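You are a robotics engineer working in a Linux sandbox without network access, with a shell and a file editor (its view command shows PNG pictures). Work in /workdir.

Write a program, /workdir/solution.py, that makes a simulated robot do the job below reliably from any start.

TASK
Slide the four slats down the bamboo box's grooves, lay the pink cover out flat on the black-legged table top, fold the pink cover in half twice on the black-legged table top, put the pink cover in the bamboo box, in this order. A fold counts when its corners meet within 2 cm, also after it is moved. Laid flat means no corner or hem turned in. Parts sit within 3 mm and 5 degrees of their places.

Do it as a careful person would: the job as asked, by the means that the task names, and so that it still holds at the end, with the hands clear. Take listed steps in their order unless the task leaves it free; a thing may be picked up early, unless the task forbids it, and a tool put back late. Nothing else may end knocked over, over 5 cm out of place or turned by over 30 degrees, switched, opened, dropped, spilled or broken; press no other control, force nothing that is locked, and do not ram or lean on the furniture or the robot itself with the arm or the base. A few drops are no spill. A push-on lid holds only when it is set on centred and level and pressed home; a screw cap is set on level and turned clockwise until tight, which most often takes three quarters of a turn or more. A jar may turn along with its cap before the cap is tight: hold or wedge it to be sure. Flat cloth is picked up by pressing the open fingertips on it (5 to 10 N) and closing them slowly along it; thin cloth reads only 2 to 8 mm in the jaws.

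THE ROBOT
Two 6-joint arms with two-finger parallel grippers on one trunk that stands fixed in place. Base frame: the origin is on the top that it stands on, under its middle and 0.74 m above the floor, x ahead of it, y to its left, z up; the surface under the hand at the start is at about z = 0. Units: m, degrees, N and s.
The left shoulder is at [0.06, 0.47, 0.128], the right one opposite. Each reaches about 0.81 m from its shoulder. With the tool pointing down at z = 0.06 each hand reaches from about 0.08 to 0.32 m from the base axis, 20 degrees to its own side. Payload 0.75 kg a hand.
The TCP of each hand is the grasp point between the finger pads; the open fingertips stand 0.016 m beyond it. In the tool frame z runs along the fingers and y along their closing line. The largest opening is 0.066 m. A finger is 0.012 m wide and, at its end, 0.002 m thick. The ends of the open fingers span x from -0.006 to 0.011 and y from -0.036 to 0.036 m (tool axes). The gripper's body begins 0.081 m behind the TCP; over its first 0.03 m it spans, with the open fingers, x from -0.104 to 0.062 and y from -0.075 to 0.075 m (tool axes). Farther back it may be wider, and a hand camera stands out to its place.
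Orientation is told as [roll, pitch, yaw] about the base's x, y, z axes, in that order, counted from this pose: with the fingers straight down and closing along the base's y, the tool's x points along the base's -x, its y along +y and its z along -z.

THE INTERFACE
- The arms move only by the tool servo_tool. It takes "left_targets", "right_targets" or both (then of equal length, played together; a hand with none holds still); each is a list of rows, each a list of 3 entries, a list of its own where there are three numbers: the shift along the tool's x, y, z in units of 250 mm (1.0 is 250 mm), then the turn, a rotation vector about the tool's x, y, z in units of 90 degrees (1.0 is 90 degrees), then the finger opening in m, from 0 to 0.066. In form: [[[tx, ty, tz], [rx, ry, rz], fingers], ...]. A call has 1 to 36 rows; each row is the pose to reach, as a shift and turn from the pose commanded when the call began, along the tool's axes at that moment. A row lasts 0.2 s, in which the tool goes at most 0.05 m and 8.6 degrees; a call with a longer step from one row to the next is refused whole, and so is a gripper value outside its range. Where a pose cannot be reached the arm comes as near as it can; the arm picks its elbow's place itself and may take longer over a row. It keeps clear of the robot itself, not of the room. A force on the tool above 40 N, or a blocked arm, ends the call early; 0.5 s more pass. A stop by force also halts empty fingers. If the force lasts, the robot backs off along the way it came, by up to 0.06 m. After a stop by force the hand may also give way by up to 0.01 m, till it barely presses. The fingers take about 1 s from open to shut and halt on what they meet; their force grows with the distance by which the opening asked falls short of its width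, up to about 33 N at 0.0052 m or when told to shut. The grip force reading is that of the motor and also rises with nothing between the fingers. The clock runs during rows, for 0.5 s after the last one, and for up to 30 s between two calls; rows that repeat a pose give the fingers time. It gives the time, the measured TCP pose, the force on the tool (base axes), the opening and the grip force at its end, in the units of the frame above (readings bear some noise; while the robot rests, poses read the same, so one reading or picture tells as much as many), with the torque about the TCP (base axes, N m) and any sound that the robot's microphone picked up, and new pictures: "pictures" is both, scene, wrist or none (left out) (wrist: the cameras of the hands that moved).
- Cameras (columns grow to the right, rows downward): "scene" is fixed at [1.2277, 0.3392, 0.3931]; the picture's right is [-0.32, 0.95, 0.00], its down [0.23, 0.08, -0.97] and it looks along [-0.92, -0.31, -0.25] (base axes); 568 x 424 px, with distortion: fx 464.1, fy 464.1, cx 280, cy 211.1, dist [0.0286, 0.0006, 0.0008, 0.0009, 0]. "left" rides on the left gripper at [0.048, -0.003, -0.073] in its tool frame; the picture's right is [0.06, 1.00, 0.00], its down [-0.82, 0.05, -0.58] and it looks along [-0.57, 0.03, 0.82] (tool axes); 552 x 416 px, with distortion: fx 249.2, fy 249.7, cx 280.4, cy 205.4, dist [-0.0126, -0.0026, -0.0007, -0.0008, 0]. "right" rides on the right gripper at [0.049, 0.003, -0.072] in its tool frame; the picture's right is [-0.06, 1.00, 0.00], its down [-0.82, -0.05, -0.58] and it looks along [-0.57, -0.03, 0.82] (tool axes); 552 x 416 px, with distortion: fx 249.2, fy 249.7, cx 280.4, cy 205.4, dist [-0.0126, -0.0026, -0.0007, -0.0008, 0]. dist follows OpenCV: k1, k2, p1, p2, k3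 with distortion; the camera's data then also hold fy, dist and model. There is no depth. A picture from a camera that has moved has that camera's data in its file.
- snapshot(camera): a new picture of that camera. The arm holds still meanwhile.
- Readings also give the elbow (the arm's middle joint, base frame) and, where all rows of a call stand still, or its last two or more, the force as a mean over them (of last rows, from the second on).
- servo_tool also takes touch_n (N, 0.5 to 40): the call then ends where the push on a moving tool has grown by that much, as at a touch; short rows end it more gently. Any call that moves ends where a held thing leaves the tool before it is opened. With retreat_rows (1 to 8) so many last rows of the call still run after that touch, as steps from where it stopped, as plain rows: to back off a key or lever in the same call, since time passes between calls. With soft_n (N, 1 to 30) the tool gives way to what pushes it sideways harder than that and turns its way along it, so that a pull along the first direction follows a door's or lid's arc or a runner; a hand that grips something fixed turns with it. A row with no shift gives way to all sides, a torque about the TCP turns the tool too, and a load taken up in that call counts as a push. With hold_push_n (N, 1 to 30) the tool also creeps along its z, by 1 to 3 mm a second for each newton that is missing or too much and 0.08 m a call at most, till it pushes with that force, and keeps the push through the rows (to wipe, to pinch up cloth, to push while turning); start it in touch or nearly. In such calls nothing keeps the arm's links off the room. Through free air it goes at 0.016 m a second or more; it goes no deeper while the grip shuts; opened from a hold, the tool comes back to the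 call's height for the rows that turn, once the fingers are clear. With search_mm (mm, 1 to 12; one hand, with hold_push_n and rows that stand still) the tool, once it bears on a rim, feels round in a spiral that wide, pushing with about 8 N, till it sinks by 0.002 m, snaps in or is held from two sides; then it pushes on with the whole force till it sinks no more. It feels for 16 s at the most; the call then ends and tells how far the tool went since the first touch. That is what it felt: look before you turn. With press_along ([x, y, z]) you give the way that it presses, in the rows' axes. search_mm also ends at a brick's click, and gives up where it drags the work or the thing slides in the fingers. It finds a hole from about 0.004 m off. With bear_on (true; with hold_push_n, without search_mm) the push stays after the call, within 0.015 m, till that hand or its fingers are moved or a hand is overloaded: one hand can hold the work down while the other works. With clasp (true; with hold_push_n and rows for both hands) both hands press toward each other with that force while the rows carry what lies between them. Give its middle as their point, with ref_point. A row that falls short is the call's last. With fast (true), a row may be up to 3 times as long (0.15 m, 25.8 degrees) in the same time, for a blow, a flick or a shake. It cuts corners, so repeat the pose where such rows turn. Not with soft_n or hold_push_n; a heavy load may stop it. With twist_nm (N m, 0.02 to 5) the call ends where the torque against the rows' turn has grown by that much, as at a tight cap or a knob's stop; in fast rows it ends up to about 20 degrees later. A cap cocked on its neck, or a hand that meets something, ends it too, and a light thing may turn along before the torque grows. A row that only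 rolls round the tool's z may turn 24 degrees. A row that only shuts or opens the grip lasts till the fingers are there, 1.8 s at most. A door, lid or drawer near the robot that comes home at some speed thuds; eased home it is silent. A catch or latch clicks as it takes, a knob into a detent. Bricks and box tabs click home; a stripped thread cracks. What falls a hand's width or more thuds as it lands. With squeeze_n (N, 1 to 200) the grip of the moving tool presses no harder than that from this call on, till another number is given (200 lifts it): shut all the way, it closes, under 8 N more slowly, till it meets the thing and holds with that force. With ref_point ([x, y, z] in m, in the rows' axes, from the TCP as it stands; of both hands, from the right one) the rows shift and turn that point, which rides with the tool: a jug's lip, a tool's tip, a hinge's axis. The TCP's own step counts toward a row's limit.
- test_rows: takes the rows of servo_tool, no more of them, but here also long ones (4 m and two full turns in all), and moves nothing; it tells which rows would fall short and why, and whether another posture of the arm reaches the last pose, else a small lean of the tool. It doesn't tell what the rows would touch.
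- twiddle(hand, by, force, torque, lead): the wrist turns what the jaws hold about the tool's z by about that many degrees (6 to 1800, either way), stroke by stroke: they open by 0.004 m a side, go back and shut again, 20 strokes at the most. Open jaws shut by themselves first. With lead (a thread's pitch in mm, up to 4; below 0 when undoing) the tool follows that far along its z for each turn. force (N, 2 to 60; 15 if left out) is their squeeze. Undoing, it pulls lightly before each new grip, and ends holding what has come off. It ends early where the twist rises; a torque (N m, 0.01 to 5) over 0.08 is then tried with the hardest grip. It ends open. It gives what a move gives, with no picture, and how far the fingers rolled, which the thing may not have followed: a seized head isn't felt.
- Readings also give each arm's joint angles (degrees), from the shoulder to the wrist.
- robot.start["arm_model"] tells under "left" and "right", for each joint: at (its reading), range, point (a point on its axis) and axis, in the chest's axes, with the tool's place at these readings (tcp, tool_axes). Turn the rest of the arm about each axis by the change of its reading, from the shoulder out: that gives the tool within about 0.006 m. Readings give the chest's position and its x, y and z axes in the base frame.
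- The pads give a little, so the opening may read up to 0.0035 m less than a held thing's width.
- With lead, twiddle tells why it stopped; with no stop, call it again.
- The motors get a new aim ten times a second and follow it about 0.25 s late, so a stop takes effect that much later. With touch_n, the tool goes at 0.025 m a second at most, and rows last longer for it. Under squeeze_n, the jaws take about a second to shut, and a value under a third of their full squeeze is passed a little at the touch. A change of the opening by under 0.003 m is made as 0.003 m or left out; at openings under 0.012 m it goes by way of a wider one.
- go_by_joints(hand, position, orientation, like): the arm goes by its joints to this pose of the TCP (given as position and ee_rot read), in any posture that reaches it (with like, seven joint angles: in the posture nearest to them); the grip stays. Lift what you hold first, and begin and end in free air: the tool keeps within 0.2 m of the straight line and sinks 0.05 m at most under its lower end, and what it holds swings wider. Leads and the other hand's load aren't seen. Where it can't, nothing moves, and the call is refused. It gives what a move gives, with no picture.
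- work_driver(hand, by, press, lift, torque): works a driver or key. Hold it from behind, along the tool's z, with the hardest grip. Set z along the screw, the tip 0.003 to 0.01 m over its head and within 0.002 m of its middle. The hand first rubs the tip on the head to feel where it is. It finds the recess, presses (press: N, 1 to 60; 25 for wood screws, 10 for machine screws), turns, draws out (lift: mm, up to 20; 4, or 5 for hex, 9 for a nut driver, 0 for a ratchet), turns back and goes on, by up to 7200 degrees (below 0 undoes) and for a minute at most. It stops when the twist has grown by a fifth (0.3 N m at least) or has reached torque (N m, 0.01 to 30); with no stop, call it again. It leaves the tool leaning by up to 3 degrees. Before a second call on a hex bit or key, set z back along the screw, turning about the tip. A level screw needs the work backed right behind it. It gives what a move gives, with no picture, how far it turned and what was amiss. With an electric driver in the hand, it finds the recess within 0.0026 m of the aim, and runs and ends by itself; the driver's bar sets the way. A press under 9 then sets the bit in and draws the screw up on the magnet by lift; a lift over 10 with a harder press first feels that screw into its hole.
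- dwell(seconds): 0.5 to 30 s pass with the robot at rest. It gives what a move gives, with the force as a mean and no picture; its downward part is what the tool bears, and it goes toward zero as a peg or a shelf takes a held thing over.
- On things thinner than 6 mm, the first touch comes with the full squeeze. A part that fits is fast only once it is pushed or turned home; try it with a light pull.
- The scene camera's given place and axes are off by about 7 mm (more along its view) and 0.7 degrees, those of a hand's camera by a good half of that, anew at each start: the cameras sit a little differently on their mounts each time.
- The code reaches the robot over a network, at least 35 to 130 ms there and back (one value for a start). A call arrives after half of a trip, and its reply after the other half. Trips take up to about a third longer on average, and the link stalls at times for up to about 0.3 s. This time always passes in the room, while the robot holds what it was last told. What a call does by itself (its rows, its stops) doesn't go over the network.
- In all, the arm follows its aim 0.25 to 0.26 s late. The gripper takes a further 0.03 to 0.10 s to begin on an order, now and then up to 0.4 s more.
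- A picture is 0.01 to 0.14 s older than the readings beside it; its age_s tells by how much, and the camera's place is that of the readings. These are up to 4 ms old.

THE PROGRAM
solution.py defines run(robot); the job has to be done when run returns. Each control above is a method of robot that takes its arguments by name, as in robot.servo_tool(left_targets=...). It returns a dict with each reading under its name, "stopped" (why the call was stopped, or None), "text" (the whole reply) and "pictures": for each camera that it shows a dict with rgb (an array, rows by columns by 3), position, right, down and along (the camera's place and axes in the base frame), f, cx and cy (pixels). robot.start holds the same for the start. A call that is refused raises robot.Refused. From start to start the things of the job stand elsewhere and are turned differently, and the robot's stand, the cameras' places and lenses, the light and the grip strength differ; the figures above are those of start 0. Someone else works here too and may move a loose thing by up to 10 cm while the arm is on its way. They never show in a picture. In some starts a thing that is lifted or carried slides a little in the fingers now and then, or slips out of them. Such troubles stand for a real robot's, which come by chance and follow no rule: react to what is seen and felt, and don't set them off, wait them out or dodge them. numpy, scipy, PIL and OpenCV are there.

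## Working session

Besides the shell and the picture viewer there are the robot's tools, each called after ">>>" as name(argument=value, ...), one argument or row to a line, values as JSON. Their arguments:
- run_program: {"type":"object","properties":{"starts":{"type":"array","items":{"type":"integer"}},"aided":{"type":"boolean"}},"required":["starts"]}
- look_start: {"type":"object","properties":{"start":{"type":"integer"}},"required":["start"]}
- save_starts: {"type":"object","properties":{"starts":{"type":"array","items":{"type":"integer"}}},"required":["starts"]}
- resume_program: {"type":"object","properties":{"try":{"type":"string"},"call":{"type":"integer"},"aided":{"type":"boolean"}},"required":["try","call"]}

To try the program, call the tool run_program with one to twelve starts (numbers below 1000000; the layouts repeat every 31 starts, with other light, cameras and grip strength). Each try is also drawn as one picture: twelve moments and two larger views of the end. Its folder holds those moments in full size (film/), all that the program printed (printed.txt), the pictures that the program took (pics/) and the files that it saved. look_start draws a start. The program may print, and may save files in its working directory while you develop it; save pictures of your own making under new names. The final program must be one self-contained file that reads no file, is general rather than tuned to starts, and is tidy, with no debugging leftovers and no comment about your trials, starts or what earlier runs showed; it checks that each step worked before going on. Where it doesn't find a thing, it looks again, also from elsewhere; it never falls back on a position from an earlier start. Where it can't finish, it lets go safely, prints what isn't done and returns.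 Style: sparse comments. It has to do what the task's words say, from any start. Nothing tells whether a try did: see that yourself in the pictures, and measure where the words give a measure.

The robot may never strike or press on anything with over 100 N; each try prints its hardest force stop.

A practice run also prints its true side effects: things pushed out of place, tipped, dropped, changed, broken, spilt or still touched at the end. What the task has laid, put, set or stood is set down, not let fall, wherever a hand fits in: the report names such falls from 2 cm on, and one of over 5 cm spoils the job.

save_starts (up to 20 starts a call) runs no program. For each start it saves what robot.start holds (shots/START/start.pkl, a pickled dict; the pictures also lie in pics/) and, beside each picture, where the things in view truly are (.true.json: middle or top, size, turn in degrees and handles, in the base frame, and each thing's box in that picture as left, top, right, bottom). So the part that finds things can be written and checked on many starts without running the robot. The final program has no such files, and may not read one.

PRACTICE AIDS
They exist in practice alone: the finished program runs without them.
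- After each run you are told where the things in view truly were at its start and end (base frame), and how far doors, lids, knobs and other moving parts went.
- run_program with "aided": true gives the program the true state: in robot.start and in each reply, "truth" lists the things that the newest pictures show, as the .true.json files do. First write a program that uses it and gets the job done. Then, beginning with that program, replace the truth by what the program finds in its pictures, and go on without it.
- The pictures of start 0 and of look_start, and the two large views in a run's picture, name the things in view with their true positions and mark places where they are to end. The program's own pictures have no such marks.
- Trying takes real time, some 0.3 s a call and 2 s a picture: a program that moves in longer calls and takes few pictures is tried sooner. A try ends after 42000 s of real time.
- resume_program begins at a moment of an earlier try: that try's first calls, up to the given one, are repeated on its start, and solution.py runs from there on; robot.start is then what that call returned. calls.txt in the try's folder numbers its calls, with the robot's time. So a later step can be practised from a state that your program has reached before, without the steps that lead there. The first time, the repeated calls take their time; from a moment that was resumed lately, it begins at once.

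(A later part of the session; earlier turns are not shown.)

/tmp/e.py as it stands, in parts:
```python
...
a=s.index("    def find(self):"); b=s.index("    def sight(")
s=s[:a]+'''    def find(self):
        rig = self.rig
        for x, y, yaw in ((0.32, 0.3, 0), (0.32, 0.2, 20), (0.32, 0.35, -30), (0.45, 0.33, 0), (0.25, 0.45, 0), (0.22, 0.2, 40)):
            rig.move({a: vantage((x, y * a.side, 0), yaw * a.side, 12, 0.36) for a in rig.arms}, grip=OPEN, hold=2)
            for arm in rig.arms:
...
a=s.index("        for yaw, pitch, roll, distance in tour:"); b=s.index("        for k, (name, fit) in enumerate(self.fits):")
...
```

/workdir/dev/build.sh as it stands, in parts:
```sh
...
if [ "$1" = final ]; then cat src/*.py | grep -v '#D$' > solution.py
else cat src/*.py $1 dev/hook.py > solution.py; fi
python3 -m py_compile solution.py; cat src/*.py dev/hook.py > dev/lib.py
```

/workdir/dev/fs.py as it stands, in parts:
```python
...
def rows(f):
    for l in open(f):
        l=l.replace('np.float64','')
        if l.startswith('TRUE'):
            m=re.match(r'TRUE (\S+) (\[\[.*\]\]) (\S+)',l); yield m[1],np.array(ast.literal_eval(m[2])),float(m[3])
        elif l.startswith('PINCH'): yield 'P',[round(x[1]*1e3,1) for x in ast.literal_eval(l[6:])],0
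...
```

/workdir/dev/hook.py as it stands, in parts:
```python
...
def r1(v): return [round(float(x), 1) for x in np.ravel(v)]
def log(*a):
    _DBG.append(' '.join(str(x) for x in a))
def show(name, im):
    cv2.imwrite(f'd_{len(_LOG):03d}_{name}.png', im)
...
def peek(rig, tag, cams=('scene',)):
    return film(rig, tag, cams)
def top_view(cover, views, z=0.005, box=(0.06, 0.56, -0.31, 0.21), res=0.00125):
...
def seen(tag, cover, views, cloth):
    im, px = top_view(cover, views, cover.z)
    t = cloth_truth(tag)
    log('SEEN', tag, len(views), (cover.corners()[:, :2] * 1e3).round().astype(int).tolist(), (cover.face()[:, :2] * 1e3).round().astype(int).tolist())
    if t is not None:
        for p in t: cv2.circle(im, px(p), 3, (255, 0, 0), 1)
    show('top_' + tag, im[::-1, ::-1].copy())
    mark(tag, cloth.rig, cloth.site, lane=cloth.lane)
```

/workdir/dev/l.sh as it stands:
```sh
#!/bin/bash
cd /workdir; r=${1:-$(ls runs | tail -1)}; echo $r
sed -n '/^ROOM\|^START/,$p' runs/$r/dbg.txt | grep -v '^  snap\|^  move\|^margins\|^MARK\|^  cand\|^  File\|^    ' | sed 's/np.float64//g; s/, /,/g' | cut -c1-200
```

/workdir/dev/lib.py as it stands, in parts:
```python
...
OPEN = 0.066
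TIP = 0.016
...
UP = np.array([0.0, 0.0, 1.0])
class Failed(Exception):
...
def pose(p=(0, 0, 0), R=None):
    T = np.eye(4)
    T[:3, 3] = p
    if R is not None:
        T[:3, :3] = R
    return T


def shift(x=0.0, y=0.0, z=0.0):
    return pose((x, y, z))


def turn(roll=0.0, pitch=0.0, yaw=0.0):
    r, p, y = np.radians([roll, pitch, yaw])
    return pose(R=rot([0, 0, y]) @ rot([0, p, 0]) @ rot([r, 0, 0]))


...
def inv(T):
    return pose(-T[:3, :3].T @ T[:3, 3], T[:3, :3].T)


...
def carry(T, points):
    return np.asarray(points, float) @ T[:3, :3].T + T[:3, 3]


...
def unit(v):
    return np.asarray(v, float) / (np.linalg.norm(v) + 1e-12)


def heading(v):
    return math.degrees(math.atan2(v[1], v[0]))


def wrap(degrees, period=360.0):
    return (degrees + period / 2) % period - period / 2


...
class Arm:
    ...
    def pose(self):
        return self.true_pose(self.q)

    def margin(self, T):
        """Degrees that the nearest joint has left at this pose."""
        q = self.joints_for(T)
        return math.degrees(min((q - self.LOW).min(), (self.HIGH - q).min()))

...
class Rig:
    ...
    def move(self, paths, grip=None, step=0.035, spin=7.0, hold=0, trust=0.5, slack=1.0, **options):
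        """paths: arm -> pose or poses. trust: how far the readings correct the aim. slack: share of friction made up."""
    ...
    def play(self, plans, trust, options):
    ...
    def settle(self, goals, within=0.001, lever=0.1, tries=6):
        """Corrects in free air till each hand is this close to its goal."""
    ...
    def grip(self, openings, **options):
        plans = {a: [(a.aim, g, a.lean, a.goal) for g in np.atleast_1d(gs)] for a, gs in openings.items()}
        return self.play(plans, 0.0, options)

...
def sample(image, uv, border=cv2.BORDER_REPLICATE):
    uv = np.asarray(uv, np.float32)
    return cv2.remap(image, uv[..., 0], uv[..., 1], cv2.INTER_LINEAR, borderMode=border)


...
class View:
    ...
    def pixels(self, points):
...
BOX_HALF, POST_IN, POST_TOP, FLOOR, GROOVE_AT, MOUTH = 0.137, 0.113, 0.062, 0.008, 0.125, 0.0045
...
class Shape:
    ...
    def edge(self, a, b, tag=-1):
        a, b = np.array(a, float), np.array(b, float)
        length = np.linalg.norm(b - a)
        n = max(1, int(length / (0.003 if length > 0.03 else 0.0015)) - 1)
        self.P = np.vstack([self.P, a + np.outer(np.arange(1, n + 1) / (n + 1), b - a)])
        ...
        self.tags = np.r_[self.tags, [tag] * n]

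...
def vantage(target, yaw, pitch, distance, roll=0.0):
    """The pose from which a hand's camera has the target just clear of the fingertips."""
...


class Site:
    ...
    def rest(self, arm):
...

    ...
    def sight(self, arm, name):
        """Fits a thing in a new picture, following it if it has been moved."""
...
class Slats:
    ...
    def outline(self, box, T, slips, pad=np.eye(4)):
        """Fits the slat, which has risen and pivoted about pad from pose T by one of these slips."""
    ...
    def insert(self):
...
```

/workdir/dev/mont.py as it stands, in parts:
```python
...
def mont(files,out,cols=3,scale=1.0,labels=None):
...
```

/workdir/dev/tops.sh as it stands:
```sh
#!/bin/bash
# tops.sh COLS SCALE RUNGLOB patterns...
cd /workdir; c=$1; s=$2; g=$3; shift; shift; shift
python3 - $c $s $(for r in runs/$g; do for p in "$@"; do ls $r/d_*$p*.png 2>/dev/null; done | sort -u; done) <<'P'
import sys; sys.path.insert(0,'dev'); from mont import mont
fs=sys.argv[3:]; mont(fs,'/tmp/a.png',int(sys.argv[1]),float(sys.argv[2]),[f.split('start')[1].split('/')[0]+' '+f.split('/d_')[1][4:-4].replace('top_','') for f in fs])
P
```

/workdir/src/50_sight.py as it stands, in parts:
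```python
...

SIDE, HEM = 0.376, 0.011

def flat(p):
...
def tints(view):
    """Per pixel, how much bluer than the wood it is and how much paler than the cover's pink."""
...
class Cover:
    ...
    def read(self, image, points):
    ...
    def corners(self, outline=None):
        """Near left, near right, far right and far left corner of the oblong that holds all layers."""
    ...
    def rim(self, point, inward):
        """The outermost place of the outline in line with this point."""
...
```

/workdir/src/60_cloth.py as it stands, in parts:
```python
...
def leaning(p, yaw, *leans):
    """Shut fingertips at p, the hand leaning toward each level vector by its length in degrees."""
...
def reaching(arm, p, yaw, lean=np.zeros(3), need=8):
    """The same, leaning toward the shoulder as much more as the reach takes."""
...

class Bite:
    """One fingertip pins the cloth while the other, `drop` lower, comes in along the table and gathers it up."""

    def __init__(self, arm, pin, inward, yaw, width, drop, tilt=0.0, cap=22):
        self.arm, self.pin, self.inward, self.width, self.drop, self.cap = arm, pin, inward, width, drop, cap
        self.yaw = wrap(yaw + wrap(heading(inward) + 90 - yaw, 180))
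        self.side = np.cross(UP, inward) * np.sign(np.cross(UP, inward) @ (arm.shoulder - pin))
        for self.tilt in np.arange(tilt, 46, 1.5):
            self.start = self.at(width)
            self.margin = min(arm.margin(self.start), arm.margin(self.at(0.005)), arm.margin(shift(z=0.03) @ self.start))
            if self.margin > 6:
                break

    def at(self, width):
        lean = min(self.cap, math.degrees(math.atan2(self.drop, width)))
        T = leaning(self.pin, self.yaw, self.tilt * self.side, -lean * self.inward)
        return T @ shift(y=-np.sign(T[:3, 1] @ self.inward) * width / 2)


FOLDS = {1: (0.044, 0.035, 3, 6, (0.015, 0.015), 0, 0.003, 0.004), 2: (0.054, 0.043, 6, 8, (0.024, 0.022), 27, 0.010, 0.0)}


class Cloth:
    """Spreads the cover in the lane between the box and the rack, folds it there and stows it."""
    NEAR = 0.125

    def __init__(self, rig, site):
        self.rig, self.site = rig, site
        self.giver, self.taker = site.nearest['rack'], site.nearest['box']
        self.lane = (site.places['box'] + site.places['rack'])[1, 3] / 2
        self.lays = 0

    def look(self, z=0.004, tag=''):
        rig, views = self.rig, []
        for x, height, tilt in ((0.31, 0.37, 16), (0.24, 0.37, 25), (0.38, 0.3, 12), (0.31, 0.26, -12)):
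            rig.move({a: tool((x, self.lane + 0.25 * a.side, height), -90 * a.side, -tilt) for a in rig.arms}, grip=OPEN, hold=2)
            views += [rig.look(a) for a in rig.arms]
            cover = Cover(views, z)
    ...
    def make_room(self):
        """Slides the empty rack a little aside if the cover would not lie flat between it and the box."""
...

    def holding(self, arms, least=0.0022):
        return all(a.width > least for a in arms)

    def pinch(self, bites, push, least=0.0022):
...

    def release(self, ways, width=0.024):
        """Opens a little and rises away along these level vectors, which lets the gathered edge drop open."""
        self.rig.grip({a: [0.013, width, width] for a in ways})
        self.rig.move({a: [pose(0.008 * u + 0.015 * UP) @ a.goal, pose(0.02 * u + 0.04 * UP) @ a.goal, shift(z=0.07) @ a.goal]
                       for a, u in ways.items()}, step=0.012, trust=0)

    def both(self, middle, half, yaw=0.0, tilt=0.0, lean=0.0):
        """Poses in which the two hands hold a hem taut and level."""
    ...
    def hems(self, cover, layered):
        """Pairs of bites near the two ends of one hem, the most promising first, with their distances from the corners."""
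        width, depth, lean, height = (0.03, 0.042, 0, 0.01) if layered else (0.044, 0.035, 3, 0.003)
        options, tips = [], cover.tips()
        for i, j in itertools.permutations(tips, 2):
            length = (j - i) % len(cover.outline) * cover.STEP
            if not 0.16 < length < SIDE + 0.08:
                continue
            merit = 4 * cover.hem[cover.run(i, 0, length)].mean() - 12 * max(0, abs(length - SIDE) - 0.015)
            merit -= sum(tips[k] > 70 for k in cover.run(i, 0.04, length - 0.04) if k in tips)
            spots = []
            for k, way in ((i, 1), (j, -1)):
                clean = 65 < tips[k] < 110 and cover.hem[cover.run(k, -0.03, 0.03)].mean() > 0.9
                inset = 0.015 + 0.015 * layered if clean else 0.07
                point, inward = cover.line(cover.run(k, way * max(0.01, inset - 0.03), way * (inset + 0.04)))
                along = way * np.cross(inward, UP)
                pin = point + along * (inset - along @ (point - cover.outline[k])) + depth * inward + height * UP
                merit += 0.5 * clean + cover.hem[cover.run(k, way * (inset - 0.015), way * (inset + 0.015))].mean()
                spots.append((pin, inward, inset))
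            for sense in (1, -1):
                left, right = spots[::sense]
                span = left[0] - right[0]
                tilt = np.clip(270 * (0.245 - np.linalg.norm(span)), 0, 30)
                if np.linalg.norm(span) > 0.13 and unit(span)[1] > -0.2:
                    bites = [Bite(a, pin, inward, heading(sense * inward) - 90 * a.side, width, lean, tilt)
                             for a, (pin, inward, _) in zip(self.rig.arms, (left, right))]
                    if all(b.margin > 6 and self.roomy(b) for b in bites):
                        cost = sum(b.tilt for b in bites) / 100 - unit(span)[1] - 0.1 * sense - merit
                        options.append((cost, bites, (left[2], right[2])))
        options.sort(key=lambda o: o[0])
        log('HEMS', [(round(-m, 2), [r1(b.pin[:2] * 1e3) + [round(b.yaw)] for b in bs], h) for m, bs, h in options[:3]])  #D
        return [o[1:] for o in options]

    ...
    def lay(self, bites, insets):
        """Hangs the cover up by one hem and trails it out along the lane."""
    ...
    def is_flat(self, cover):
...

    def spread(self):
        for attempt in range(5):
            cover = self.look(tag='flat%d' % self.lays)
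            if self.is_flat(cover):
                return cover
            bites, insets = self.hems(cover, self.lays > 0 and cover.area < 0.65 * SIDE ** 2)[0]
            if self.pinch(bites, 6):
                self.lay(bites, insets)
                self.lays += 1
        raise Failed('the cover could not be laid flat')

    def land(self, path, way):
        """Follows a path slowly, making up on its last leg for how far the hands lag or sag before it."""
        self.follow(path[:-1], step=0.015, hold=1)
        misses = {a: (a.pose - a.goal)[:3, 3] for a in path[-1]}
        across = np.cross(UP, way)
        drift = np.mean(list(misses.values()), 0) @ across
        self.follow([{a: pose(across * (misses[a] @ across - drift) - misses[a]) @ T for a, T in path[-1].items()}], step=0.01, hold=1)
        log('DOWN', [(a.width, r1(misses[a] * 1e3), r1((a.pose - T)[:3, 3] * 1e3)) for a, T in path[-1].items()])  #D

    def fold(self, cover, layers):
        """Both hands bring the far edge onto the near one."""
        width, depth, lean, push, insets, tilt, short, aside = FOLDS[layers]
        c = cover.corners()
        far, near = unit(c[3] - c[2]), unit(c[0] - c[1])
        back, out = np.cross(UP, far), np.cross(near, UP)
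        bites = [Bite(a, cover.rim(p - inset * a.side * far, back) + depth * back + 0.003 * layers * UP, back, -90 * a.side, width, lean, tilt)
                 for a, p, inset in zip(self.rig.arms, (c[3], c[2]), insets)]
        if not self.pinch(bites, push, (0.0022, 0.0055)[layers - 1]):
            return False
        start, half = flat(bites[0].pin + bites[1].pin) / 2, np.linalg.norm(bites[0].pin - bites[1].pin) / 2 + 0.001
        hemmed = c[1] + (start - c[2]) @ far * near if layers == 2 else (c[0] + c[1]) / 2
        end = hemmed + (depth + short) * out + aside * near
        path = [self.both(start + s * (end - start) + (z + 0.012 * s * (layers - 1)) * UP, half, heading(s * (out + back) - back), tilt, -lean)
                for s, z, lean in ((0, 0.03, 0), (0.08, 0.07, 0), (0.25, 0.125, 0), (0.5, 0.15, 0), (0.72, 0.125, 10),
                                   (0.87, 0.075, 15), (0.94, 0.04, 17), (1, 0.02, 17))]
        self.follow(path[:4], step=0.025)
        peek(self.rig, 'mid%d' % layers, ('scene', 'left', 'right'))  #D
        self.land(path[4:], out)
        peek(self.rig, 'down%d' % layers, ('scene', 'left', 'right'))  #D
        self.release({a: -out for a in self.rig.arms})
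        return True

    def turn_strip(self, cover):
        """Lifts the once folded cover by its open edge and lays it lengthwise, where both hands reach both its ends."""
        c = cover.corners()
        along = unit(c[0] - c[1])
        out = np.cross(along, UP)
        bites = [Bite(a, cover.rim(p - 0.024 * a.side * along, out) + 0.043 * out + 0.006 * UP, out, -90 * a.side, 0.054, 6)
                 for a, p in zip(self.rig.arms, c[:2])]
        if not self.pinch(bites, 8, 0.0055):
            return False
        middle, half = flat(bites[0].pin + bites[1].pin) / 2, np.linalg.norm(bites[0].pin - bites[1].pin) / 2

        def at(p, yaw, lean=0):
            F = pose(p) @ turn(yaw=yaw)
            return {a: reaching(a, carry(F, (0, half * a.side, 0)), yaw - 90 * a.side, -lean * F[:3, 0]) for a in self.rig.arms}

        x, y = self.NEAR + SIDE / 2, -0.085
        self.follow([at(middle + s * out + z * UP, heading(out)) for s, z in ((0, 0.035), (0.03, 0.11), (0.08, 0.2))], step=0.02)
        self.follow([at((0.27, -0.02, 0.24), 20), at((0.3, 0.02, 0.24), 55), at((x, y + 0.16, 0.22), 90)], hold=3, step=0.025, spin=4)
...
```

```bash
cd /workdir && dev/l.sh | grep -v '^SEEN\|^TRUE up'; cat dev/crop.py; dev/tops.sh 6 0.45 $(ls runs | tail -1) up_right
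```

```text
041_start44
START
TRUE turned [[133,-130,11],[507,-136,3],[502,-129,12],[134,-127,16]] 0.5 0.018 {}
TRY 0.054 0.043 0.006 6 8
PINCH [('left',0.0078,27,13,[6.8,-2.0,2.7]),('right',0.0085,27,28,[6.2,-0.4,3.2])]
REL [0.0067,0.0067] [[6.2,-20.3,-2.3],[6.2,-14.3,21.7]]
TRUE turned [[137,-129,11],[501,-130,3],[495,-126,14],[137,-126,16]] 0.49 0.022 {}
TRY 0.054 0.043 0.006 22 8
PINCH [('left',0.01,27,13,[11.5,-1.7,1.4]),('right',0.0089,27,22,[7.6,-3.5,1.2])]
REL [0.007,0.0067] [[6.7,-17.9,-1.9],[7.7,-13.9,23.1]]
TRUE turned [[137,-129,10],[509,-125,3],[501,-124,13],[138,-127,16]] 0.49 0.02 {}
TRY 0.066 0.054 0.006 22 8
PINCH [('left',0.0089,27,15,[11.2,-7.1,1.0]),('right',0.0074,27,22,[7.0,4.1,4.3])]
REL [0.0081,0.007] [[8.6,-19.7,2.6],[8.6,-16.7,18.6]]
  STOP ["left hand out of reach,approached as far as the arm can: row 1 (row 1: the arm can't take that pose from this posture; short by 0.0 m and 3.0 degrees)"]
TRUE turned [[145,-134,10],[515,-123,3],[514,-119,15],[145,-131,16]] 0.5 0.018 {}
TRY 0.066 0.054 0.01 25 8
PINCH [('left',0.0074,27,11,[12.6,6.3,1.1]),('right',0.0078,27,16,[9.2,-0.2,1.3])]
REL [0.0059,0.0074] [[7.6,-17.2,-1.3],[8.6,-14.2,11.7]]
TRUE turned [[148,-135,11],[513,-120,3],[509,-118,14],[148,-132,16]] 0.49 0.022 {}
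TRY 0.044 0.034 0.008 25 8
PINCH [('left',0.0081,27,10,[10.9,-3.4,1.4]),('right',0.0078,27,12,[7.4,3.2,1.3])]
REL [0.0078,0.0067] [[8.4,-20.0,-2.7],[5.4,-19.0,26.3]]
TRUE turned [[154,-139,11],[522,-118,3],[514,-118,12],[153,-136,16]] 0.5 0.019 {}
TRY 0.054 0.043 0.01 25 8
PINCH [('left',0.0081,27,12,[15.0,7.3,1.0]),('right',0.0081,27,11,[10.7,-0.1,1.3])]
REL [0.007,0.007] [[7.7,-17.4,-1.9],[4.7,-17.4,25.1]]
TRUE turned [[155,-140,11],[522,-121,3],[511,-122,12],[154,-137,16]] 0.5 0.02 {}
real time 695 cpu 5
import sys,cv2,numpy as np
from mont import mont
def crop(f,pad=18):
    im=cv2.imread(f); b,g,r=[im[...,i].astype(int) for i in range(3)]
    m=((r-g>35)&(b-g>-12)).astype(np.uint8); m=cv2.morphologyEx(m,cv2.MORPH_OPEN,np.ones((3,3),np.uint8))
    n,l,s,_=cv2.connectedComponentsWithStats(cv2.dilate(m,np.ones((5,5),np.uint8))); k=1+s[1:,4].argmax(); x,y,w,h=s[k,:4]
    c=im[max(0,y-pad):y+h+pad,max(0,x-pad):x+w+pad]; z=min(360/c.shape[1],250/c.shape[0])
    return cv2.resize(c,None,fx=z,fy=z,interpolation=cv2.INTER_CUBIC)
if __name__=='__main__':
    fs=sys.argv[2:]; mont([crop(f) for f in fs],'/tmp/a.png',int(sys.argv[1]),1,[f.split('/d_')[-1] for f in fs])
```

View /tmp/a.png

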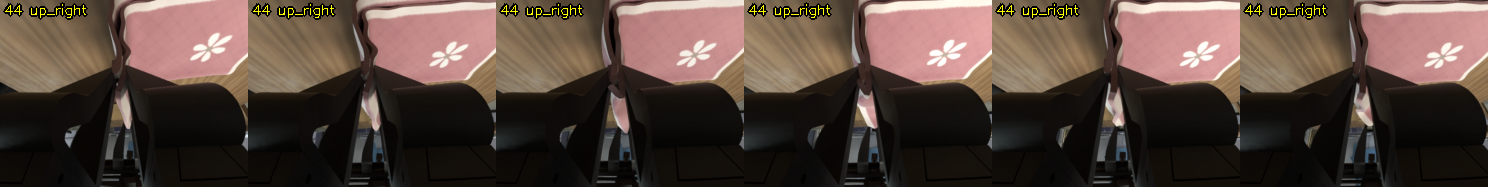

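```bash
cd /workdir && python3 - <<'E'
import sys,glob,cv2; sys.path.insert(0,'dev'); from mont import mont
fs=sorted(glob.glob('runs/041_start44/d_*up_right.png'))
ims=[]
for f in fs[:4]:
    im=cv2.imread(f)[20:320,200:340]; im=(255*(im/255.)**0.6).astype('uint8'); ims.append(cv2.resize(im,None,fx=2,fy=2,interpolation=cv2.INTER_CUBIC))
mont(ims,'/tmp/a.png',4,1,list('ABCD'))
E
python3 dev/fs.py 039 | cut -c1-220
```

```text
039_31 p3.8/5.4 F0.97@175,146 p3.8/4.3 F1.0@131,145 p3.0/3.8 | 1: L1,3 R-2,8 p6.5/7.3 | t: n-6,-13 f-5,-15 p6.7/8.9 | 2: -5,-13 -1,-8 174,139 z33 [235] p7.6 | 2: -8,-13 -8,-7 165,137 z33 [229] p7.6 | 2: -10,-14 -8,-8 161
039_32 p4.2/4.2 F0.98@122,134 p2.5/3.9 F1.0@137,135 p3.7/3.4 | 1: L6,1 R-2,8 p8.5/10.3 | t: n-11,1 f-3,-10 p4.3/7.2 | t: n-7,0 f1,-12 p5.0/4.3 | t: n-2,-2 f10,-9 p5.8/7.0 | 2: -1,-3 7,4 30,15 z18 [36] p7.0 | 2: 1,-1 6,3 
039_34 p3.8/3.8 F1.0@133,149 p2.8/5.3 F1.0@148,138 p3.8/6.3 | 1: L1,2 R1,6 p7.0/9.8 | t: n-8,-8 f-3,4 p10.9/8.0 | 2: -8,-9 -4,-8 11,-15 z25 [20] p7.3 | 2: -6,-8 -5,-9 10,-13 z21 [17] p8.0 | 2: -7,-8 -6,-9 9,-14 z25 [17] 
039_36 p3.3/4.0 F0.98@160,127 p6.7/4.0 F0.99@146,145 p3.9/3.9 | 1: L5,3 R-1,8 p8.7/7.9 | t: n-6,0 f0,2 p10.5/10.5 | 2: -5,1 -8,1 9,1 z25 [17] p8.5 | 2: -5,1 -7,-1 6,-2 z22 [13] p8.7 | 2: -7,-1 -9,-1 5,-4 z21 [14] p8.5
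039_38 p3.9/4.4 F0.99@132,144 p3.9/3.7 | 1: L2,8 R-2,7 p6.9/7.6 | t: n-9,0 f-5,-13 p4.4/7.1 | t: n-8,0 f-3,-13 p8.0/7.6 | 2: -7,-1 0,-3 15,9 z28 [24] p8.0 | 2: -8,0 -2,-5 11,5 z27 [20] p8.3 | 2: -10,0 -4,-6 10,1 z28 [20]
039_40 
039_44 p4.1/6.3 F0.99@140,139 p3.7/4.1 | 1: L1,0 R7,5 p7.0/7.4 | t: n-3,0 f-7,4 p9.6/8.1 | 2: -3,0 2,-2 13,-7 z23 [17] p8.1 | 2: -5,0 0,-2 10,-10 z22 [18] p8.9 | 2: -5,0 0,-2 9,-10 z22 [17] p8.9
039_47 p5.2/6.0 F1.0@105,94 p3.9/4.7 | 1: L6,6 R-1,7 p5.7/8.5 | t: n-6,0 f2,7 p8.7/7.3 | 2: -5,0 -6,1 18,-5 z26 [25] p8.3 | 2: -7,1 -9,-1 13,-11 z23 [24] p8.5 | 2: -7,2 -9,0 12,-12 z22 [24] p8.5
```

View /tmp/a.png

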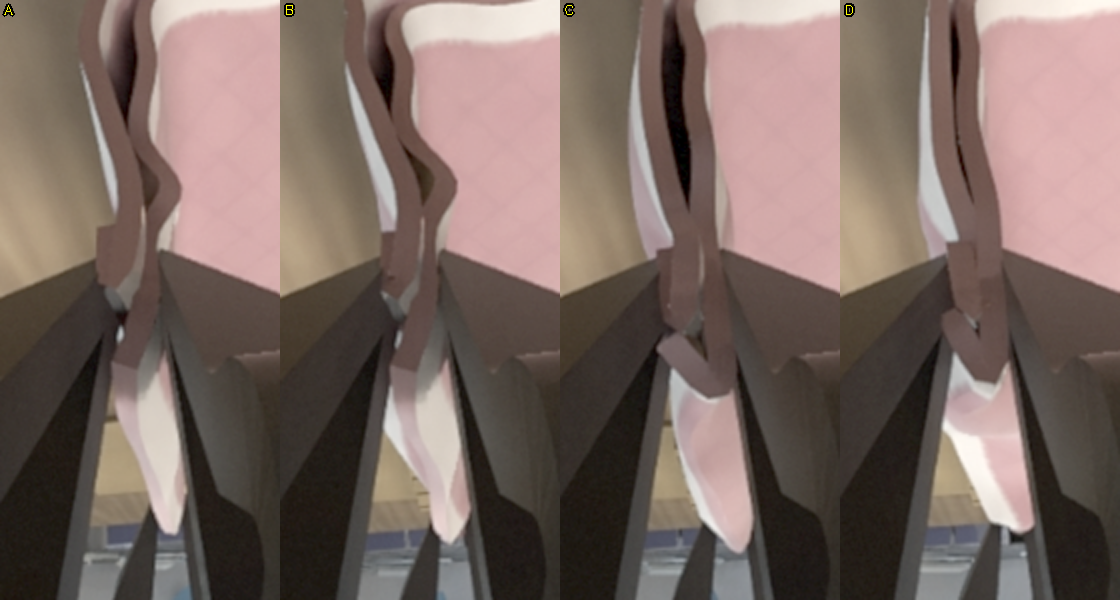

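```bash
cd /workdir && cp -r src /tmp/src_ctx6 && mkdir -p old && cp -r src old/src_ctx6 && grep -h '^HEMS\|^FLAT\|^ROOM' runs/039_start{31,34,47}/dbg.txt | sed 's/np.float64//g; s/, /,/g' | cut -c1-190; sed -n 1,75p src/30_vision.py
```

```text
ROOM [148.7,-261.1,26.2]
FLAT [247.0,176.1,198.8,225.3] 0.312 [52.0] [17.0] 93 23 [20.5]
HEMS [((6.89),[[451.2,3.3,-74],[372.3,-155.0,28]],(0.07,0.015)),((4.72),[[451.2,3.3,-74],[416.1,-169.5,-47]],(0.07,0.07)),((3.45),[[307.8,-45.1,-58],[396.8,-151.7,131]],(0.07,0.015))]
FLAT [350.2,379.9,377.1,373.8] 0.987 [19.1] [18.0] 11 0 [-0.6]
HEMS [((7.9),[[470.0,141.4,-90],[456.2,-203.6,90]],((0.015),(0.015))),((7.6),[[164.4,77.6,-98],[147.4,-186.2,90]],(0.07,(0.015))),((5.73),[[488.1,122.3,179],[255.8,126.5,18]],((0.015),0.07))
FLAT [380.0,377.5,377.7,377.5] 1.009 [5.8] [3.6] 0 0 [-0.0]
ROOM [168.6,-272.9,-5.4]
FLAT [247.9,173.9,199.7,226.2] 0.316 [50.5] [17.9] 92 32 [20.5]
HEMS [((6.86),[[442.4,4.3,-75],[363.8,-154.1,28]],(0.07,0.015)),((4.71),[[442.4,4.3,-75],[399.2,-155.5,-30]],(0.07,0.07)),((4.46),[[298.7,-46.0,-56],[385.4,-149.6,136]],(0.07,0.015))]
FLAT [378.9,380.7,375.2,378.1] 1.017 [5.5] [4.8] 1 4 [-1.2]
HEMS [((8.1),[[160.1,134.0,-92],[152.6,-207.9,92]],((0.015),(0.015))),((7.9),[[468.1,128.7,-93],[462.6,-215.4,94]],((0.015),(0.015)))]
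FLAT [381.5,382.6,381.0,383.5] 1.03 [4.1] [6.0] 0 2 [-0.2]
ROOM [173.9,-305.2,-43.1]
FLAT [244.2,171.1,198.7,225.4] 0.315 [48.9] [16.6] 88 40 [21.6]
HEMS [((6.87),[[447.2,4.7,-75],[368.9,-154.5,28]],(0.07,0.015)),((4.55),[[447.2,4.7,-75],[411.8,-173.5,-52]],(0.07,0.07)),((3.17),[[301.3,-50.2,-72],[395.4,-156.3,125]],(0.07,0.015))]
FLAT [378.9,380.3,375.9,375.6] 1.013 [5.6] [5.0] 0 0 [5.7]
# ---------------------------------------------------------------- pictures

def camera_pose(picture):
    u, _, vt = np.linalg.svd(np.column_stack([picture['right'], picture['down'], picture['along']]))
    return pose(picture['position'], u @ vt)


def sample(image, uv, border=cv2.BORDER_REPLICATE):
    uv = np.asarray(uv, np.float32)
    return cv2.remap(image, uv[..., 0], uv[..., 1], cv2.INTER_LINEAR, borderMode=border)


def disc(radius):
    return cv2.getStructuringElement(cv2.MORPH_ELLIPSE, (2 * radius + 1, 2 * radius + 1))


class View:
    """A picture from a hand's camera, placed by that arm's calibration."""
    FINGER = np.array([(0.007, 0, 0.017), (-0.007, 0, 0.017), (0.007, 0.003, 0.017), (0.013, 0.1, -0.034),
                       (-0.05, 0.1, -0.06), (-0.03, 0.005, -0.07)])

    def __init__(self, picture, arm):
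        self.rgb = np.asarray(picture['rgb'])[..., :3]
        self.T = camera_pose(picture)
        self.K = np.array([[picture['f'], 0, picture['cx']], [0, picture.get('fy', picture['f']), picture['cy']], [0, 0, 1]])
        self.dist = np.array(picture.get('dist', np.zeros(5)), float)
        self.image = cv2.GaussianBlur(self.rgb.astype(np.float32), (0, 0), 0.7)
        self.height, self.width = self.rgb.shape[:2]
        self.arm, self.q = arm, arm.solve(self.T @ inv(arm.lens))
        self.place()
        self.hidden = np.zeros((self.height, self.width), np.float32)
        for side in (1, -1):
            C = carry(inv(self.T) @ self.hand, (self.FINGER + [0, arm.width / 2, 0]) * [1, side, 1]) @ self.K.T
            cv2.fillConvexPoly(self.hidden, cv2.convexHull((C[:, :2] / C[:, 2:]).astype(np.int32)), 1)
        self.hidden = cv2.dilate(self.hidden, disc(3))

    def place(self):
        self.hand = self.arm.true_pose(self.q)
        self.T = self.hand @ self.arm.lens @ nudge(self.arm.mount)

    def pixels(self, points):
        C = (np.asarray(points, float) - self.T[:3, 3]) @ self.T[:3, :3]
        z = np.maximum(C[..., 2], 1e-3)
        x, y = np.clip(C[..., 0] / z, -2, 2), np.clip(C[..., 1] / z, -2, 2)
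        k1, k2, p1, p2, k3 = self.dist
        r2 = x * x + y * y
        g = 1 + r2 * (k1 + r2 * (k2 + r2 * k3))
        return np.stack([self.K[0, 0] * (x * g + 2 * p1 * x * y + p2 * (r2 + 2 * x * x)) + self.K[0, 2],
                         self.K[1, 1] * (y * g + 2 * p2 * x * y + p1 * (r2 + 2 * y * y)) + self.K[1, 2]], -1)

    def rays(self, uv):
        xy = cv2.undistortPoints(np.asarray(uv, float).reshape(-1, 1, 2), self.K, self.dist)[:, 0]
        return np.c_[xy, np.ones(len(xy))] @ self.T[:3, :3].T

    def ground(self, uv, z=0.0):
        d = self.rays(uv)
        return self.T[:3, 3] + d * ((z - self.T[2, 3]) / np.minimum(d[:, 2], -1e-3))[:, None]

    def inside(self, uv, border=3):
        return ((uv > border) & (uv < [self.width - 1 - border, self.height - 1 - border])).all(-1)

    def doubt(self, T, mm, degrees):
        """An uncertainty of the hand's pose, expressed as one of a thing at pose T."""
        A = adjoint(inv(T) @ self.hand)
        return A @ spread(mm, degrees) @ A.T


# ---------------------------------------------------------------- rigid things, fitted by their edges

SLAT = np.array([0.237, 0.006, 0.052])
BOX_HALF, POST_IN, POST_TOP, FLOOR, GROOVE_AT, MOUTH = 0.137, 0.113, 0.062, 0.008, 0.125, 0.0045
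LEDGE = POST_TOP - 0.003
WIDE = (16, 12, 8, 6, 4, 3, 2, 2)
RACK_HALF, RACK_SLOTS = (0.135, 0.1), (-0.075, -0.025, 0.025, 0.075)
```

```bash
cd /workdir && python3 - <<'E'
s=open('src/60_cloth.py').read()
def sub(a,b,new):
    global s
    i=s.index(a); j=s.index(b,i) if b else len(s); s=s[:i]+new+s[j:]
sub("class Bite:","class Cloth:",'''class Bite:
    """One fingertip pins the cloth while the other comes in along the table and gathers up its edge."""
    # layers to take (0: just the top one of several) -> opening, depth from the edge, push
    KINDS = {0: (0.03, 0.042, 6), 1: (0.044, 0.035, 6), 2: (0.054, 0.043, 8), 4: (OPEN, 0.058, 10)}

    def __init__(self, arm, edge, inward, yaw, layers, tilt=0.0):
        self.arm, self.inward, self.layers = arm, inward, layers
        self.width, self.depth, self.push = self.KINDS[layers]
        self.pin = flat(edge) + self.depth * inward + (0.003 * layers or 0.01) * UP
        self.yaw = wrap(yaw + wrap(heading(inward) + 90 - yaw, 180))
        self.side = np.cross(UP, inward) * np.sign(np.cross(UP, inward) @ (arm.shoulder - self.pin))
        for self.tilt in np.arange(tilt, 46, 1.5):
            self.start = self.at(self.width)
            self.margin = min(map(arm.margin, (self.start, self.at(0.005), shift(z=0.03) @ self.start)))
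            if self.margin > 6:
                break

    def at(self, width):
        """The pose at this opening; the hand leans more as it shuts, to keep the outer fingertip down."""
        lean = self.layers * min(5, math.degrees(0.0027 / width))
        T = leaning(self.pin, self.yaw, self.tilt * self.side, -lean * self.inward)
        return T @ shift(y=-np.sign(T[:3, 1] @ self.inward) * width / 2)

    def left_behind(self, view):
        """Whether a layer still lies where the edge was taken up."""
        spots = flat(self.pin) - np.outer(np.linspace(0.005, self.depth - 0.018, 6), self.inward) + 0.005 * UP
        uv = view.pixels(spots)[None]
        cloth = sample(tints(view), uv)[0, :, 0] > 0.12
        log('LEFT', self.arm.name, np.round(sample(tints(view), uv)[0, :, 0], 2), sample(view.hidden, uv)[0].astype(int)); im = view.rgb[..., ::-1].copy(); [cv2.circle(im, tuple(u), 2, (0, 255, 0), 1) for u in uv[0].astype(int).tolist()]; show('left', im)  #D
        return cloth.mean() > 0.4


class Slipped(Exception):
    pass


''')
sub("    def holding(","    def release(",'''    def pinch(self, bites):
        """Takes the cover up a little way; with several layers, checks that none has stayed down."""
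        rig, arms = self.rig, [b.arm for b in bites]
        above = {b.arm: shift(z=0.014) @ b.start for b in bites}
        rig.move({a: [shift(z=0.04) @ T, T] for a, T in above.items()}, grip={b.arm: b.width for b in bites})
        rig.settle(above, 0.002, tries=3)
        rig.move({b.arm: shift(z=0.001) @ b.start for b in bites}, step=0.004)
        shut = np.clip((np.arange(15) - 4) / 9, 0, 1)
        plans = {b.arm: [(b.at(b.width + (0.005 - b.width) * s) @ inv(b.start) @ b.arm.aim, b.width * (1 - g), b.arm.lean, b.arm.goal)
                         for s, g in zip(shut[1:], shut)] for b in bites}
        if not rig.play(plans, 0.0, dict(hold_push_n=bites[0].push)):
            rig.grip({a: 0.0 for a in arms})
        log('PINCH', [(b.arm.name, b.arm.width, round(b.tilt), round(b.margin), r1((carry(b.arm.pose, (0, 0, TIP)) - b.pin) * 1e3)) for b in bites])  #D

        def lifted(z, inward):
            return {b.arm: reaching(b.arm, flat(b.pin) + inward * b.inward + z * UP, b.yaw, b.tilt * b.side) for b in bites}

        if min(a.width for a in arms) > EMPTY:
            if bites[0].layers < 2:
                return True
            self.follow([lifted(0.03, 0), lifted(0.065, 0.018)], step=0.015, hold=1)
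            if not any([b.left_behind(rig.look(b.arm)) for b in bites]):
                return True
        rig.move(lifted(0.018, -0.004), step=0.012, trust=0)
        self.release({b.arm: -b.inward for b in bites}, 0.03)
        return False

    def follow(self, goals, **options):
        """Carries the cover along a path of poses for each hand."""
        log('margins', [[round(a.margin(g[a])) for g in goals] for a in goals[0]])  #D
        self.rig.move({a: [g[a] for g in goals] for a in goals[0]}, trust=0, **options)
        if min(a.width for a in goals[0]) < EMPTY or self.rig.stopped not in (None, 'out of reach'):
            raise Slipped

''')
sub("        width, depth, lean, height = (0.03","        options, tips","")
s=s.replace('''                pin = point + along * (inset - along @ (point - cover.outline[k])) + depth * inward + height * UP
''','''                edge = point + along * (inset - along @ (point - cover.outline[k]))
''').replace("spots.append((pin, inward, inset))","spots.append((edge, inward, inset))")
s=s.replace("span = left[0] - right[0]","span = left[0] - right[0] + 0.04 * (left[1] - right[1])")
s=s.replace('''[Bite(a, pin, inward, heading(sense * inward) - 90 * a.side, width, lean, tilt)
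                             for a, (pin, inward, _) in''','''[Bite(a, edge, inward, heading(sense * inward) - 90 * a.side, 0 if layered else 1, tilt)
                             for a, (edge, inward, _) in''')
sub("    def spread(","    def land(",'''    def is_folded(self, cover, folds):
        c, face = cover.corners(), cover.face()
        sides = np.linalg.norm(np.roll(c, -1, 0) - c, axis=1)
        log('FOLDED', folds, r1(sides * 1e3), round(cover.area / (sides[::2].mean() * sides[1::2].mean()), 3), np.round((face - c)[:, :2] * 1e3).astype(int).tolist())  #D
        return abs(cover.area * 2 ** folds / SIDE ** 2 - 1.05) < 0.25

    def spread(self, cover):
        options = self.hems(cover, self.lays > 0 and cover.area < 0.65 * SIDE ** 2)
        if not options:
            raise Failed('no hem of the cover can be taken')
        bites, insets = options[0]
        if self.pinch(bites):
            self.lays += 1
            self.lay(bites, insets)

''')
sub("    def fold(",None,'''    def fold(self, cover, layers):
        """Both hands bring the far edge onto the near one.

        The outer layer falls short in the second fold, so the first one is set a little aside to share that out."""
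        insets, tilt, short, aside = ((0.015, 0.015), 0, 0.003, 0.008) if layers == 1 else ((0.024, 0.024), 27, 0.0, 0.0)
        c = cover.corners()
        far, near = unit(c[3] - c[2]), unit(c[0] - c[1])
        back, out = np.cross(UP, far), np.cross(near, UP)
        bites = [Bite(a, cover.rim(p - inset * a.side * far, back), back, -90 * a.side, layers, tilt)
                 for a, p, inset in zip(self.rig.arms, (c[3], c[2]), insets)]
        if not self.pinch(bites):
            return False
        start, half = flat(bites[0].pin + bites[1].pin) / 2, np.linalg.norm(bites[0].pin - bites[1].pin) / 2 + 0.001
        end = (c[0] + c[1]) / 2 + (bites[0].depth + short) * out + aside * near
        path = [self.both(start + s * (end - start) + (z + 0.012 * s * (layers - 1)) * UP, half, heading(s * (out + back) - back), tilt, -lean)
                for s, z, lean in ((0, 0.03, 0), (0.08, 0.07, 0), (0.25, 0.125, 0), (0.5, 0.15, 0), (0.72, 0.125, 10),
                                   (0.87, 0.075, 15), (0.94, 0.04, 17), (1, 0.02, 17))]
        self.follow(path[layers - 1:4], step=0.025)
        self.land(path[4:], out)
        peek(self.rig, 'down%d' % layers)  #D
        self.release({a: -out for a in self.rig.arms})
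        return True

    def turn_strip(self, cover):
        """Presses on both ends of the once folded cover and slides it round to lie lengthwise."""
        rig, c = self.rig, cover.corners()
        along = max(c[0] + c[3] - c[1] - c[2], c[0] + c[1] - c[2] - c[3], key=np.linalg.norm)
        start, yaw, goal = c.mean(0), heading(along) - 90, np.array([self.NEAR + SIDE / 2, -0.035, 0])

        def at(s, z):
            F = pose(start + s * (goal - start)) @ turn(yaw=yaw + s * wrap(90 - yaw))
            return {a: reaching(a, carry(F, (-0.04 * a.side, 0.138 * a.side, z)), heading(F[:3, 0]) - 90 * a.side) for a in rig.arms}

        rig.move({a: [at(0, 0.06)[a], at(0, 0.02)[a]] for a in rig.arms}, grip=0.0)
        rig.move(at(0, 0.008), step=0.004)
        rig.move({a: [at(s, 0.008)[a] for s in np.clip(np.arange(-2, 31) / 30, 0, 1)] for a in rig.arms}, trust=0, hold_push_n=5)
        rig.move({a: shift(z=0.06) @ a.goal for a in rig.arms}, step=0.015)

    def stow(self, cover):
        """One hand takes all four corners, and trails the folded cover into the box along its diagonal."""
        rig, arm, c = self.rig, self.taker, cover.corners()
        out = unit(unit(c[0] - c[1]) + unit(c[2] - c[1]))
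        rig.move({self.giver: self.site.rest(self.giver), arm: vantage(self.site.places['box'][:3, 3], 90, 10, 0.3)}, hold=2)
        self.site.sight(arm, 'box')
        bite = Bite(arm, c[1], out, 135, 4)
        if not self.pinch([bite]):
            return False
        pin = flat(bite.pin)
        self.follow([{arm: reaching(arm, pin + s * out + z * UP, bite.yaw)} for s, z in ((0.06, 0.15), (0.11, 0.23), (0.11, 0.3))], step=0.018)
        peek(rig, 'shang')  #D
        box = self.site.places['box']
        way = max(((box @ turn(yaw=45 + 90 * k))[:3, 0] for k in range(4)), key=lambda v: v @ out)
        yaw, end = bite.yaw + wrap(heading(way) - heading(out)), box[:3, 3] + FLOOR * UP + (bite.depth - SIDE / 8 ** 0.5) * way
        path = [{arm: reaching(arm, end + s * way + z * UP, yaw, -lean * way)} for s, z, lean in
                ((0.17, 0.295, 0), (0.205, 0.235, 0), (0.15, 0.19, 0), (0.08, 0.125, 5), (0.025, 0.06, 8), (0, 0.028, 8))]
        self.follow(path[:1], step=0.025, hold=4)
        self.follow(path[1:2], step=0.02, hold=3)
        self.follow(path[2:], step=0.012, hold=1)
        self.release({arm: -0.3 * way}, 0.03)
        rig.move({arm: vantage(box[:3, 3] + [0.02, 0, 0], 0, 5, 0.33)}, grip=OPEN, hold=2)
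        peek(rig, 'end', ('scene', 'right'))  #D
        return True

    def let_go(self):
        """Sets down what the hands still hold."""
        holding = [a for a in self.rig.arms if a.opening == 0 and a.width > EMPTY]
        if holding:
            self.rig.move({a: shift(z=0.05 - a.pose[2, 3]) @ a.pose for a in holding}, step=0.02)
        self.release({a: np.zeros(3) for a in self.rig.arms}, 0.03)

    def run(self, folds=0):
        if not folds: self.make_room()  #D
        for attempt in range(14):
            cover = self.look((0.004, 0.009, 0.018)[folds], ('flat%d' % self.lays, 'fold1', 'fold2')[folds])
            if folds and not self.is_folded(cover, folds):
                folds = 0
            c = cover.corners()
            try:
                if folds == 0 and not self.is_flat(cover):
                    self.spread(cover)
                elif folds == 1 and np.linalg.norm(c[0] - c[1]) > np.linalg.norm(c[1] - c[2]):
                    self.turn_strip(cover)
                elif folds < 2:
                    folds += self.fold(cover, folds + 1)
                elif self.stow(cover):
                    return
            except Slipped:
                log('SLIPPED', self.rig.stopped, [a.width for a in self.rig.arms])  #D
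                self.let_go()
        raise Failed('the cover is not folded and in the box')
''')
open('src/60_cloth.py','w').write(s)
s=open('src/50_sight.py').read()
s=s.replace("SIDE, HEM = 0.376, 0.011","SIDE, HEM, EMPTY = 0.376, 0.011, 0.0022")
open('src/50_sight.py','w').write(s)
s=open('dev/hook.py').read()
s=s.replace("    im, px = top_view(cover, views, cover.z)\n","    im, px = top_view(cover, views, cover.z); c = cover.corners()\n    if tag == 'fold1' and np.linalg.norm(c[0] - c[1]) < np.linalg.norm(c[1] - c[2]): tag = 'turned'\n")
open('dev/hook.py','w').write(s)
E
cat exp/g1.py exp/full.py; cat > exp/g4.py <<'E'
def go(rig, site, extra):
    self = Cloth(rig, site); self.lane = extra['lane']; self.lays = 1; log('START')
    self.run()
E
python3 dev/resume.py 039_start44 flat1 exp/g4.py
```

```text
def go(rig, site, extra):
    Cloth(rig, site).run()
def run(robot):
    rig = Rig(robot); site = Site(rig); site.survey()
    Slats(rig, site).run(); mark('slats', rig, site)
    Cloth(rig, site).run()
try 039_start44 call 271
```

>>> resume_program(
  try="039_start44",
  call=271,
  aided=true,
)

```text
start 44: the program ran to its end; ended at 650 s after 64 calls; force stops 0; side effects: none; picture: runs/042_start44/film.png
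truly, at the start (base frame, m): side slat middle [0.368, 0.353, 0.034], turned -1.0 degrees; side slat middle [0.367, 0.303, 0.034], turned -1.0 degrees; side slat middle [0.367, 0.253, 0.034], turned -1.0 degrees; side slat middle [0.366, 0.203, 0.034], turned -1.0 degrees; pink cover middle [0.355, -0.059, 0.021], its own corners [[0.281, 0.054, 0.04], [0.318, -0.106, 0.003], [0.369, -0.193, 0.003], [0.449, 0.079, 0.01]], 32% lying open; bamboo box top [0.305, -0.4, 0.009], turned 0.0 degrees; slat insert middle [0.367, 0.278, 0.012], turned -91.0 degrees; bamboo box middle [0.305, -0.4, 0.031], turned -90.0 degrees; yellow t-shirt middle [0.594, -0.5, 0.035], its own corners (two of the hem, then the upper outer ends) [[0.513, -0.495, 0.002], [0.589, -0.477, 0.001], [0.61, -0.598, 0.001], [0.533, -0.427, 0.003]], the middle of its top edge [0.686, -0.552, 0.002], 17% lying open
truly, at the end (base frame, m): side slat middle [0.321, -0.287, 0.035], turned 178.0 degrees; side slat middle [0.442, -0.416, 0.035], turned -92.0 degrees; side slat middle [0.191, -0.408, 0.035], turned -92.0 degrees; side slat middle [0.313, -0.537, 0.035], turned 178.0 degrees; pink cover middle [0.317, -0.408, 0.022], its own corners [[0.22, -0.486, 0.014], [0.236, -0.492, 0.035], [0.219, -0.487, 0.026], [0.213, -0.489, 0.021]], 25% lying open; black-legged table top top [0.29, -0.05, 0.0], turned -90.0 degrees; bamboo box top [0.316, -0.412, 0.009], turned -2.0 degrees; bamboo box middle [0.316, -0.412, 0.031], turned -92.0 degrees; slat insert middle [0.367, 0.278, 0.012], turned -91.0 degrees; yellow t-shirt middle [0.594, -0.5, 0.035], its own corners (two of the hem, then the upper outer ends) [[0.513, -0.495, 0.002], [0.589, -0.477, 0.001], [0.61, -0.598, 0.001], [0.533, -0.427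, 0.003]], the middle of its top edge [0.686, -0.552, 0.002], 17% lying open
```

```bash
cd /workdir && dev/l.sh | grep -v '^SEEN'; dev/tops.sh 4 0.6 $(ls runs | tail -1) top_ left end_right
```

```text
042_start44
START
ROOM [183.4,-268.1,-15.5]
TRUE flat1 [[140,139,12],[142,-235,4],[508,-222,4],[513,146,3]] 0.99 0.012 {}
FLAT [378.8,371.8,372.1,381.5] 1.011 [6.1] [5.8] 0 0 [1.6]
PINCH [('left',0.0052,0,18,[4.2,0.9,0.1]),('right',0.0037,0,28,[3.3,-1.7,-0.5])]
DOWN [(0.0048,[-4.3,1.4,-4.4],[0.4,1.3,0.3]),(0.0033,[-4.1,-2.1,-6.2],[0.1,-1.0,1.0])]
TRUE down1 [[143,141,12],[142,-235,3],[179,-220,24],[175,148,22]] 0.52 0.038 {}
TRUE fold1 [[143,142,10],[142,-235,3],[146,-225,20],[145,148,16]] 0.52 0.02 {}
FOLDED 1 [387.4,191.7,383.5,191.2] 0.998 [[15,-15],[14,21],[-1,14],[-1,-15]]
TRUE turned [[131,-130,9],[505,-134,3],[497,-127,20],[126,-128,16]] 0.51 0.02 {}
FOLDED 1 [195.2,383.3,196.1,383.8] 0.985 [[14,0],[14,20],[-14,23],[-13,-1]]
PINCH [('left',0.0089,27,16,[5.8,2.8,1.7]),('right',0.0096,27,28,[7.6,6.3,2.8])]
LEFT left [-0.01 -0.02 -0.02 -0.02 -0.01 -0.02] [0 0 0 0 0 0]
LEFT right [-0.02 -0.02 -0.02 -0.02 -0.03 -0.01] [0 0 0 0 0 0]
DOWN [(0.0067,[-9.2,2.5,-9.4],[-0.0,3.3,0.9]),(0.0089,[-7.9,-3.7,-6.8],[-0.2,-3.0,0.1])]
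TRUE down2 [[137,-132,9],[168,-135,38],[161,-133,48],[132,-130,15]] 0.26 0.049 {}
TRUE fold2 [[136,-133,8],[152,-132,23],[135,-130,19],[132,-131,14]] 0.27 0.038 {}
FOLDED 2 [205.8,193.1,206.2,190.3] 0.998 [[17,0],[30,24],[-4,28],[0,-1]]
sight right box 0.83 513 0.5 [-0.4,-1.3,0.2] [-0.24 -0.07 -0.17]
PINCH [('right',0.0089,0,25,[-3.9,-3.1,-2.2])]
LEFT right [0.1  0.08 0.07 0.04 0.09 0.06] [0 0 0 0 0 0]
TRUE shang [[248,-16,293],[258,-21,318],[250,-22,320],[244,-17,314]] 0.1 0.32 {}
TRUE end [[220,-486,14],[236,-492,35],[219,-487,26],[213,-489,21]] 0.25 0.044 {}
real time 376 cpu 3
```

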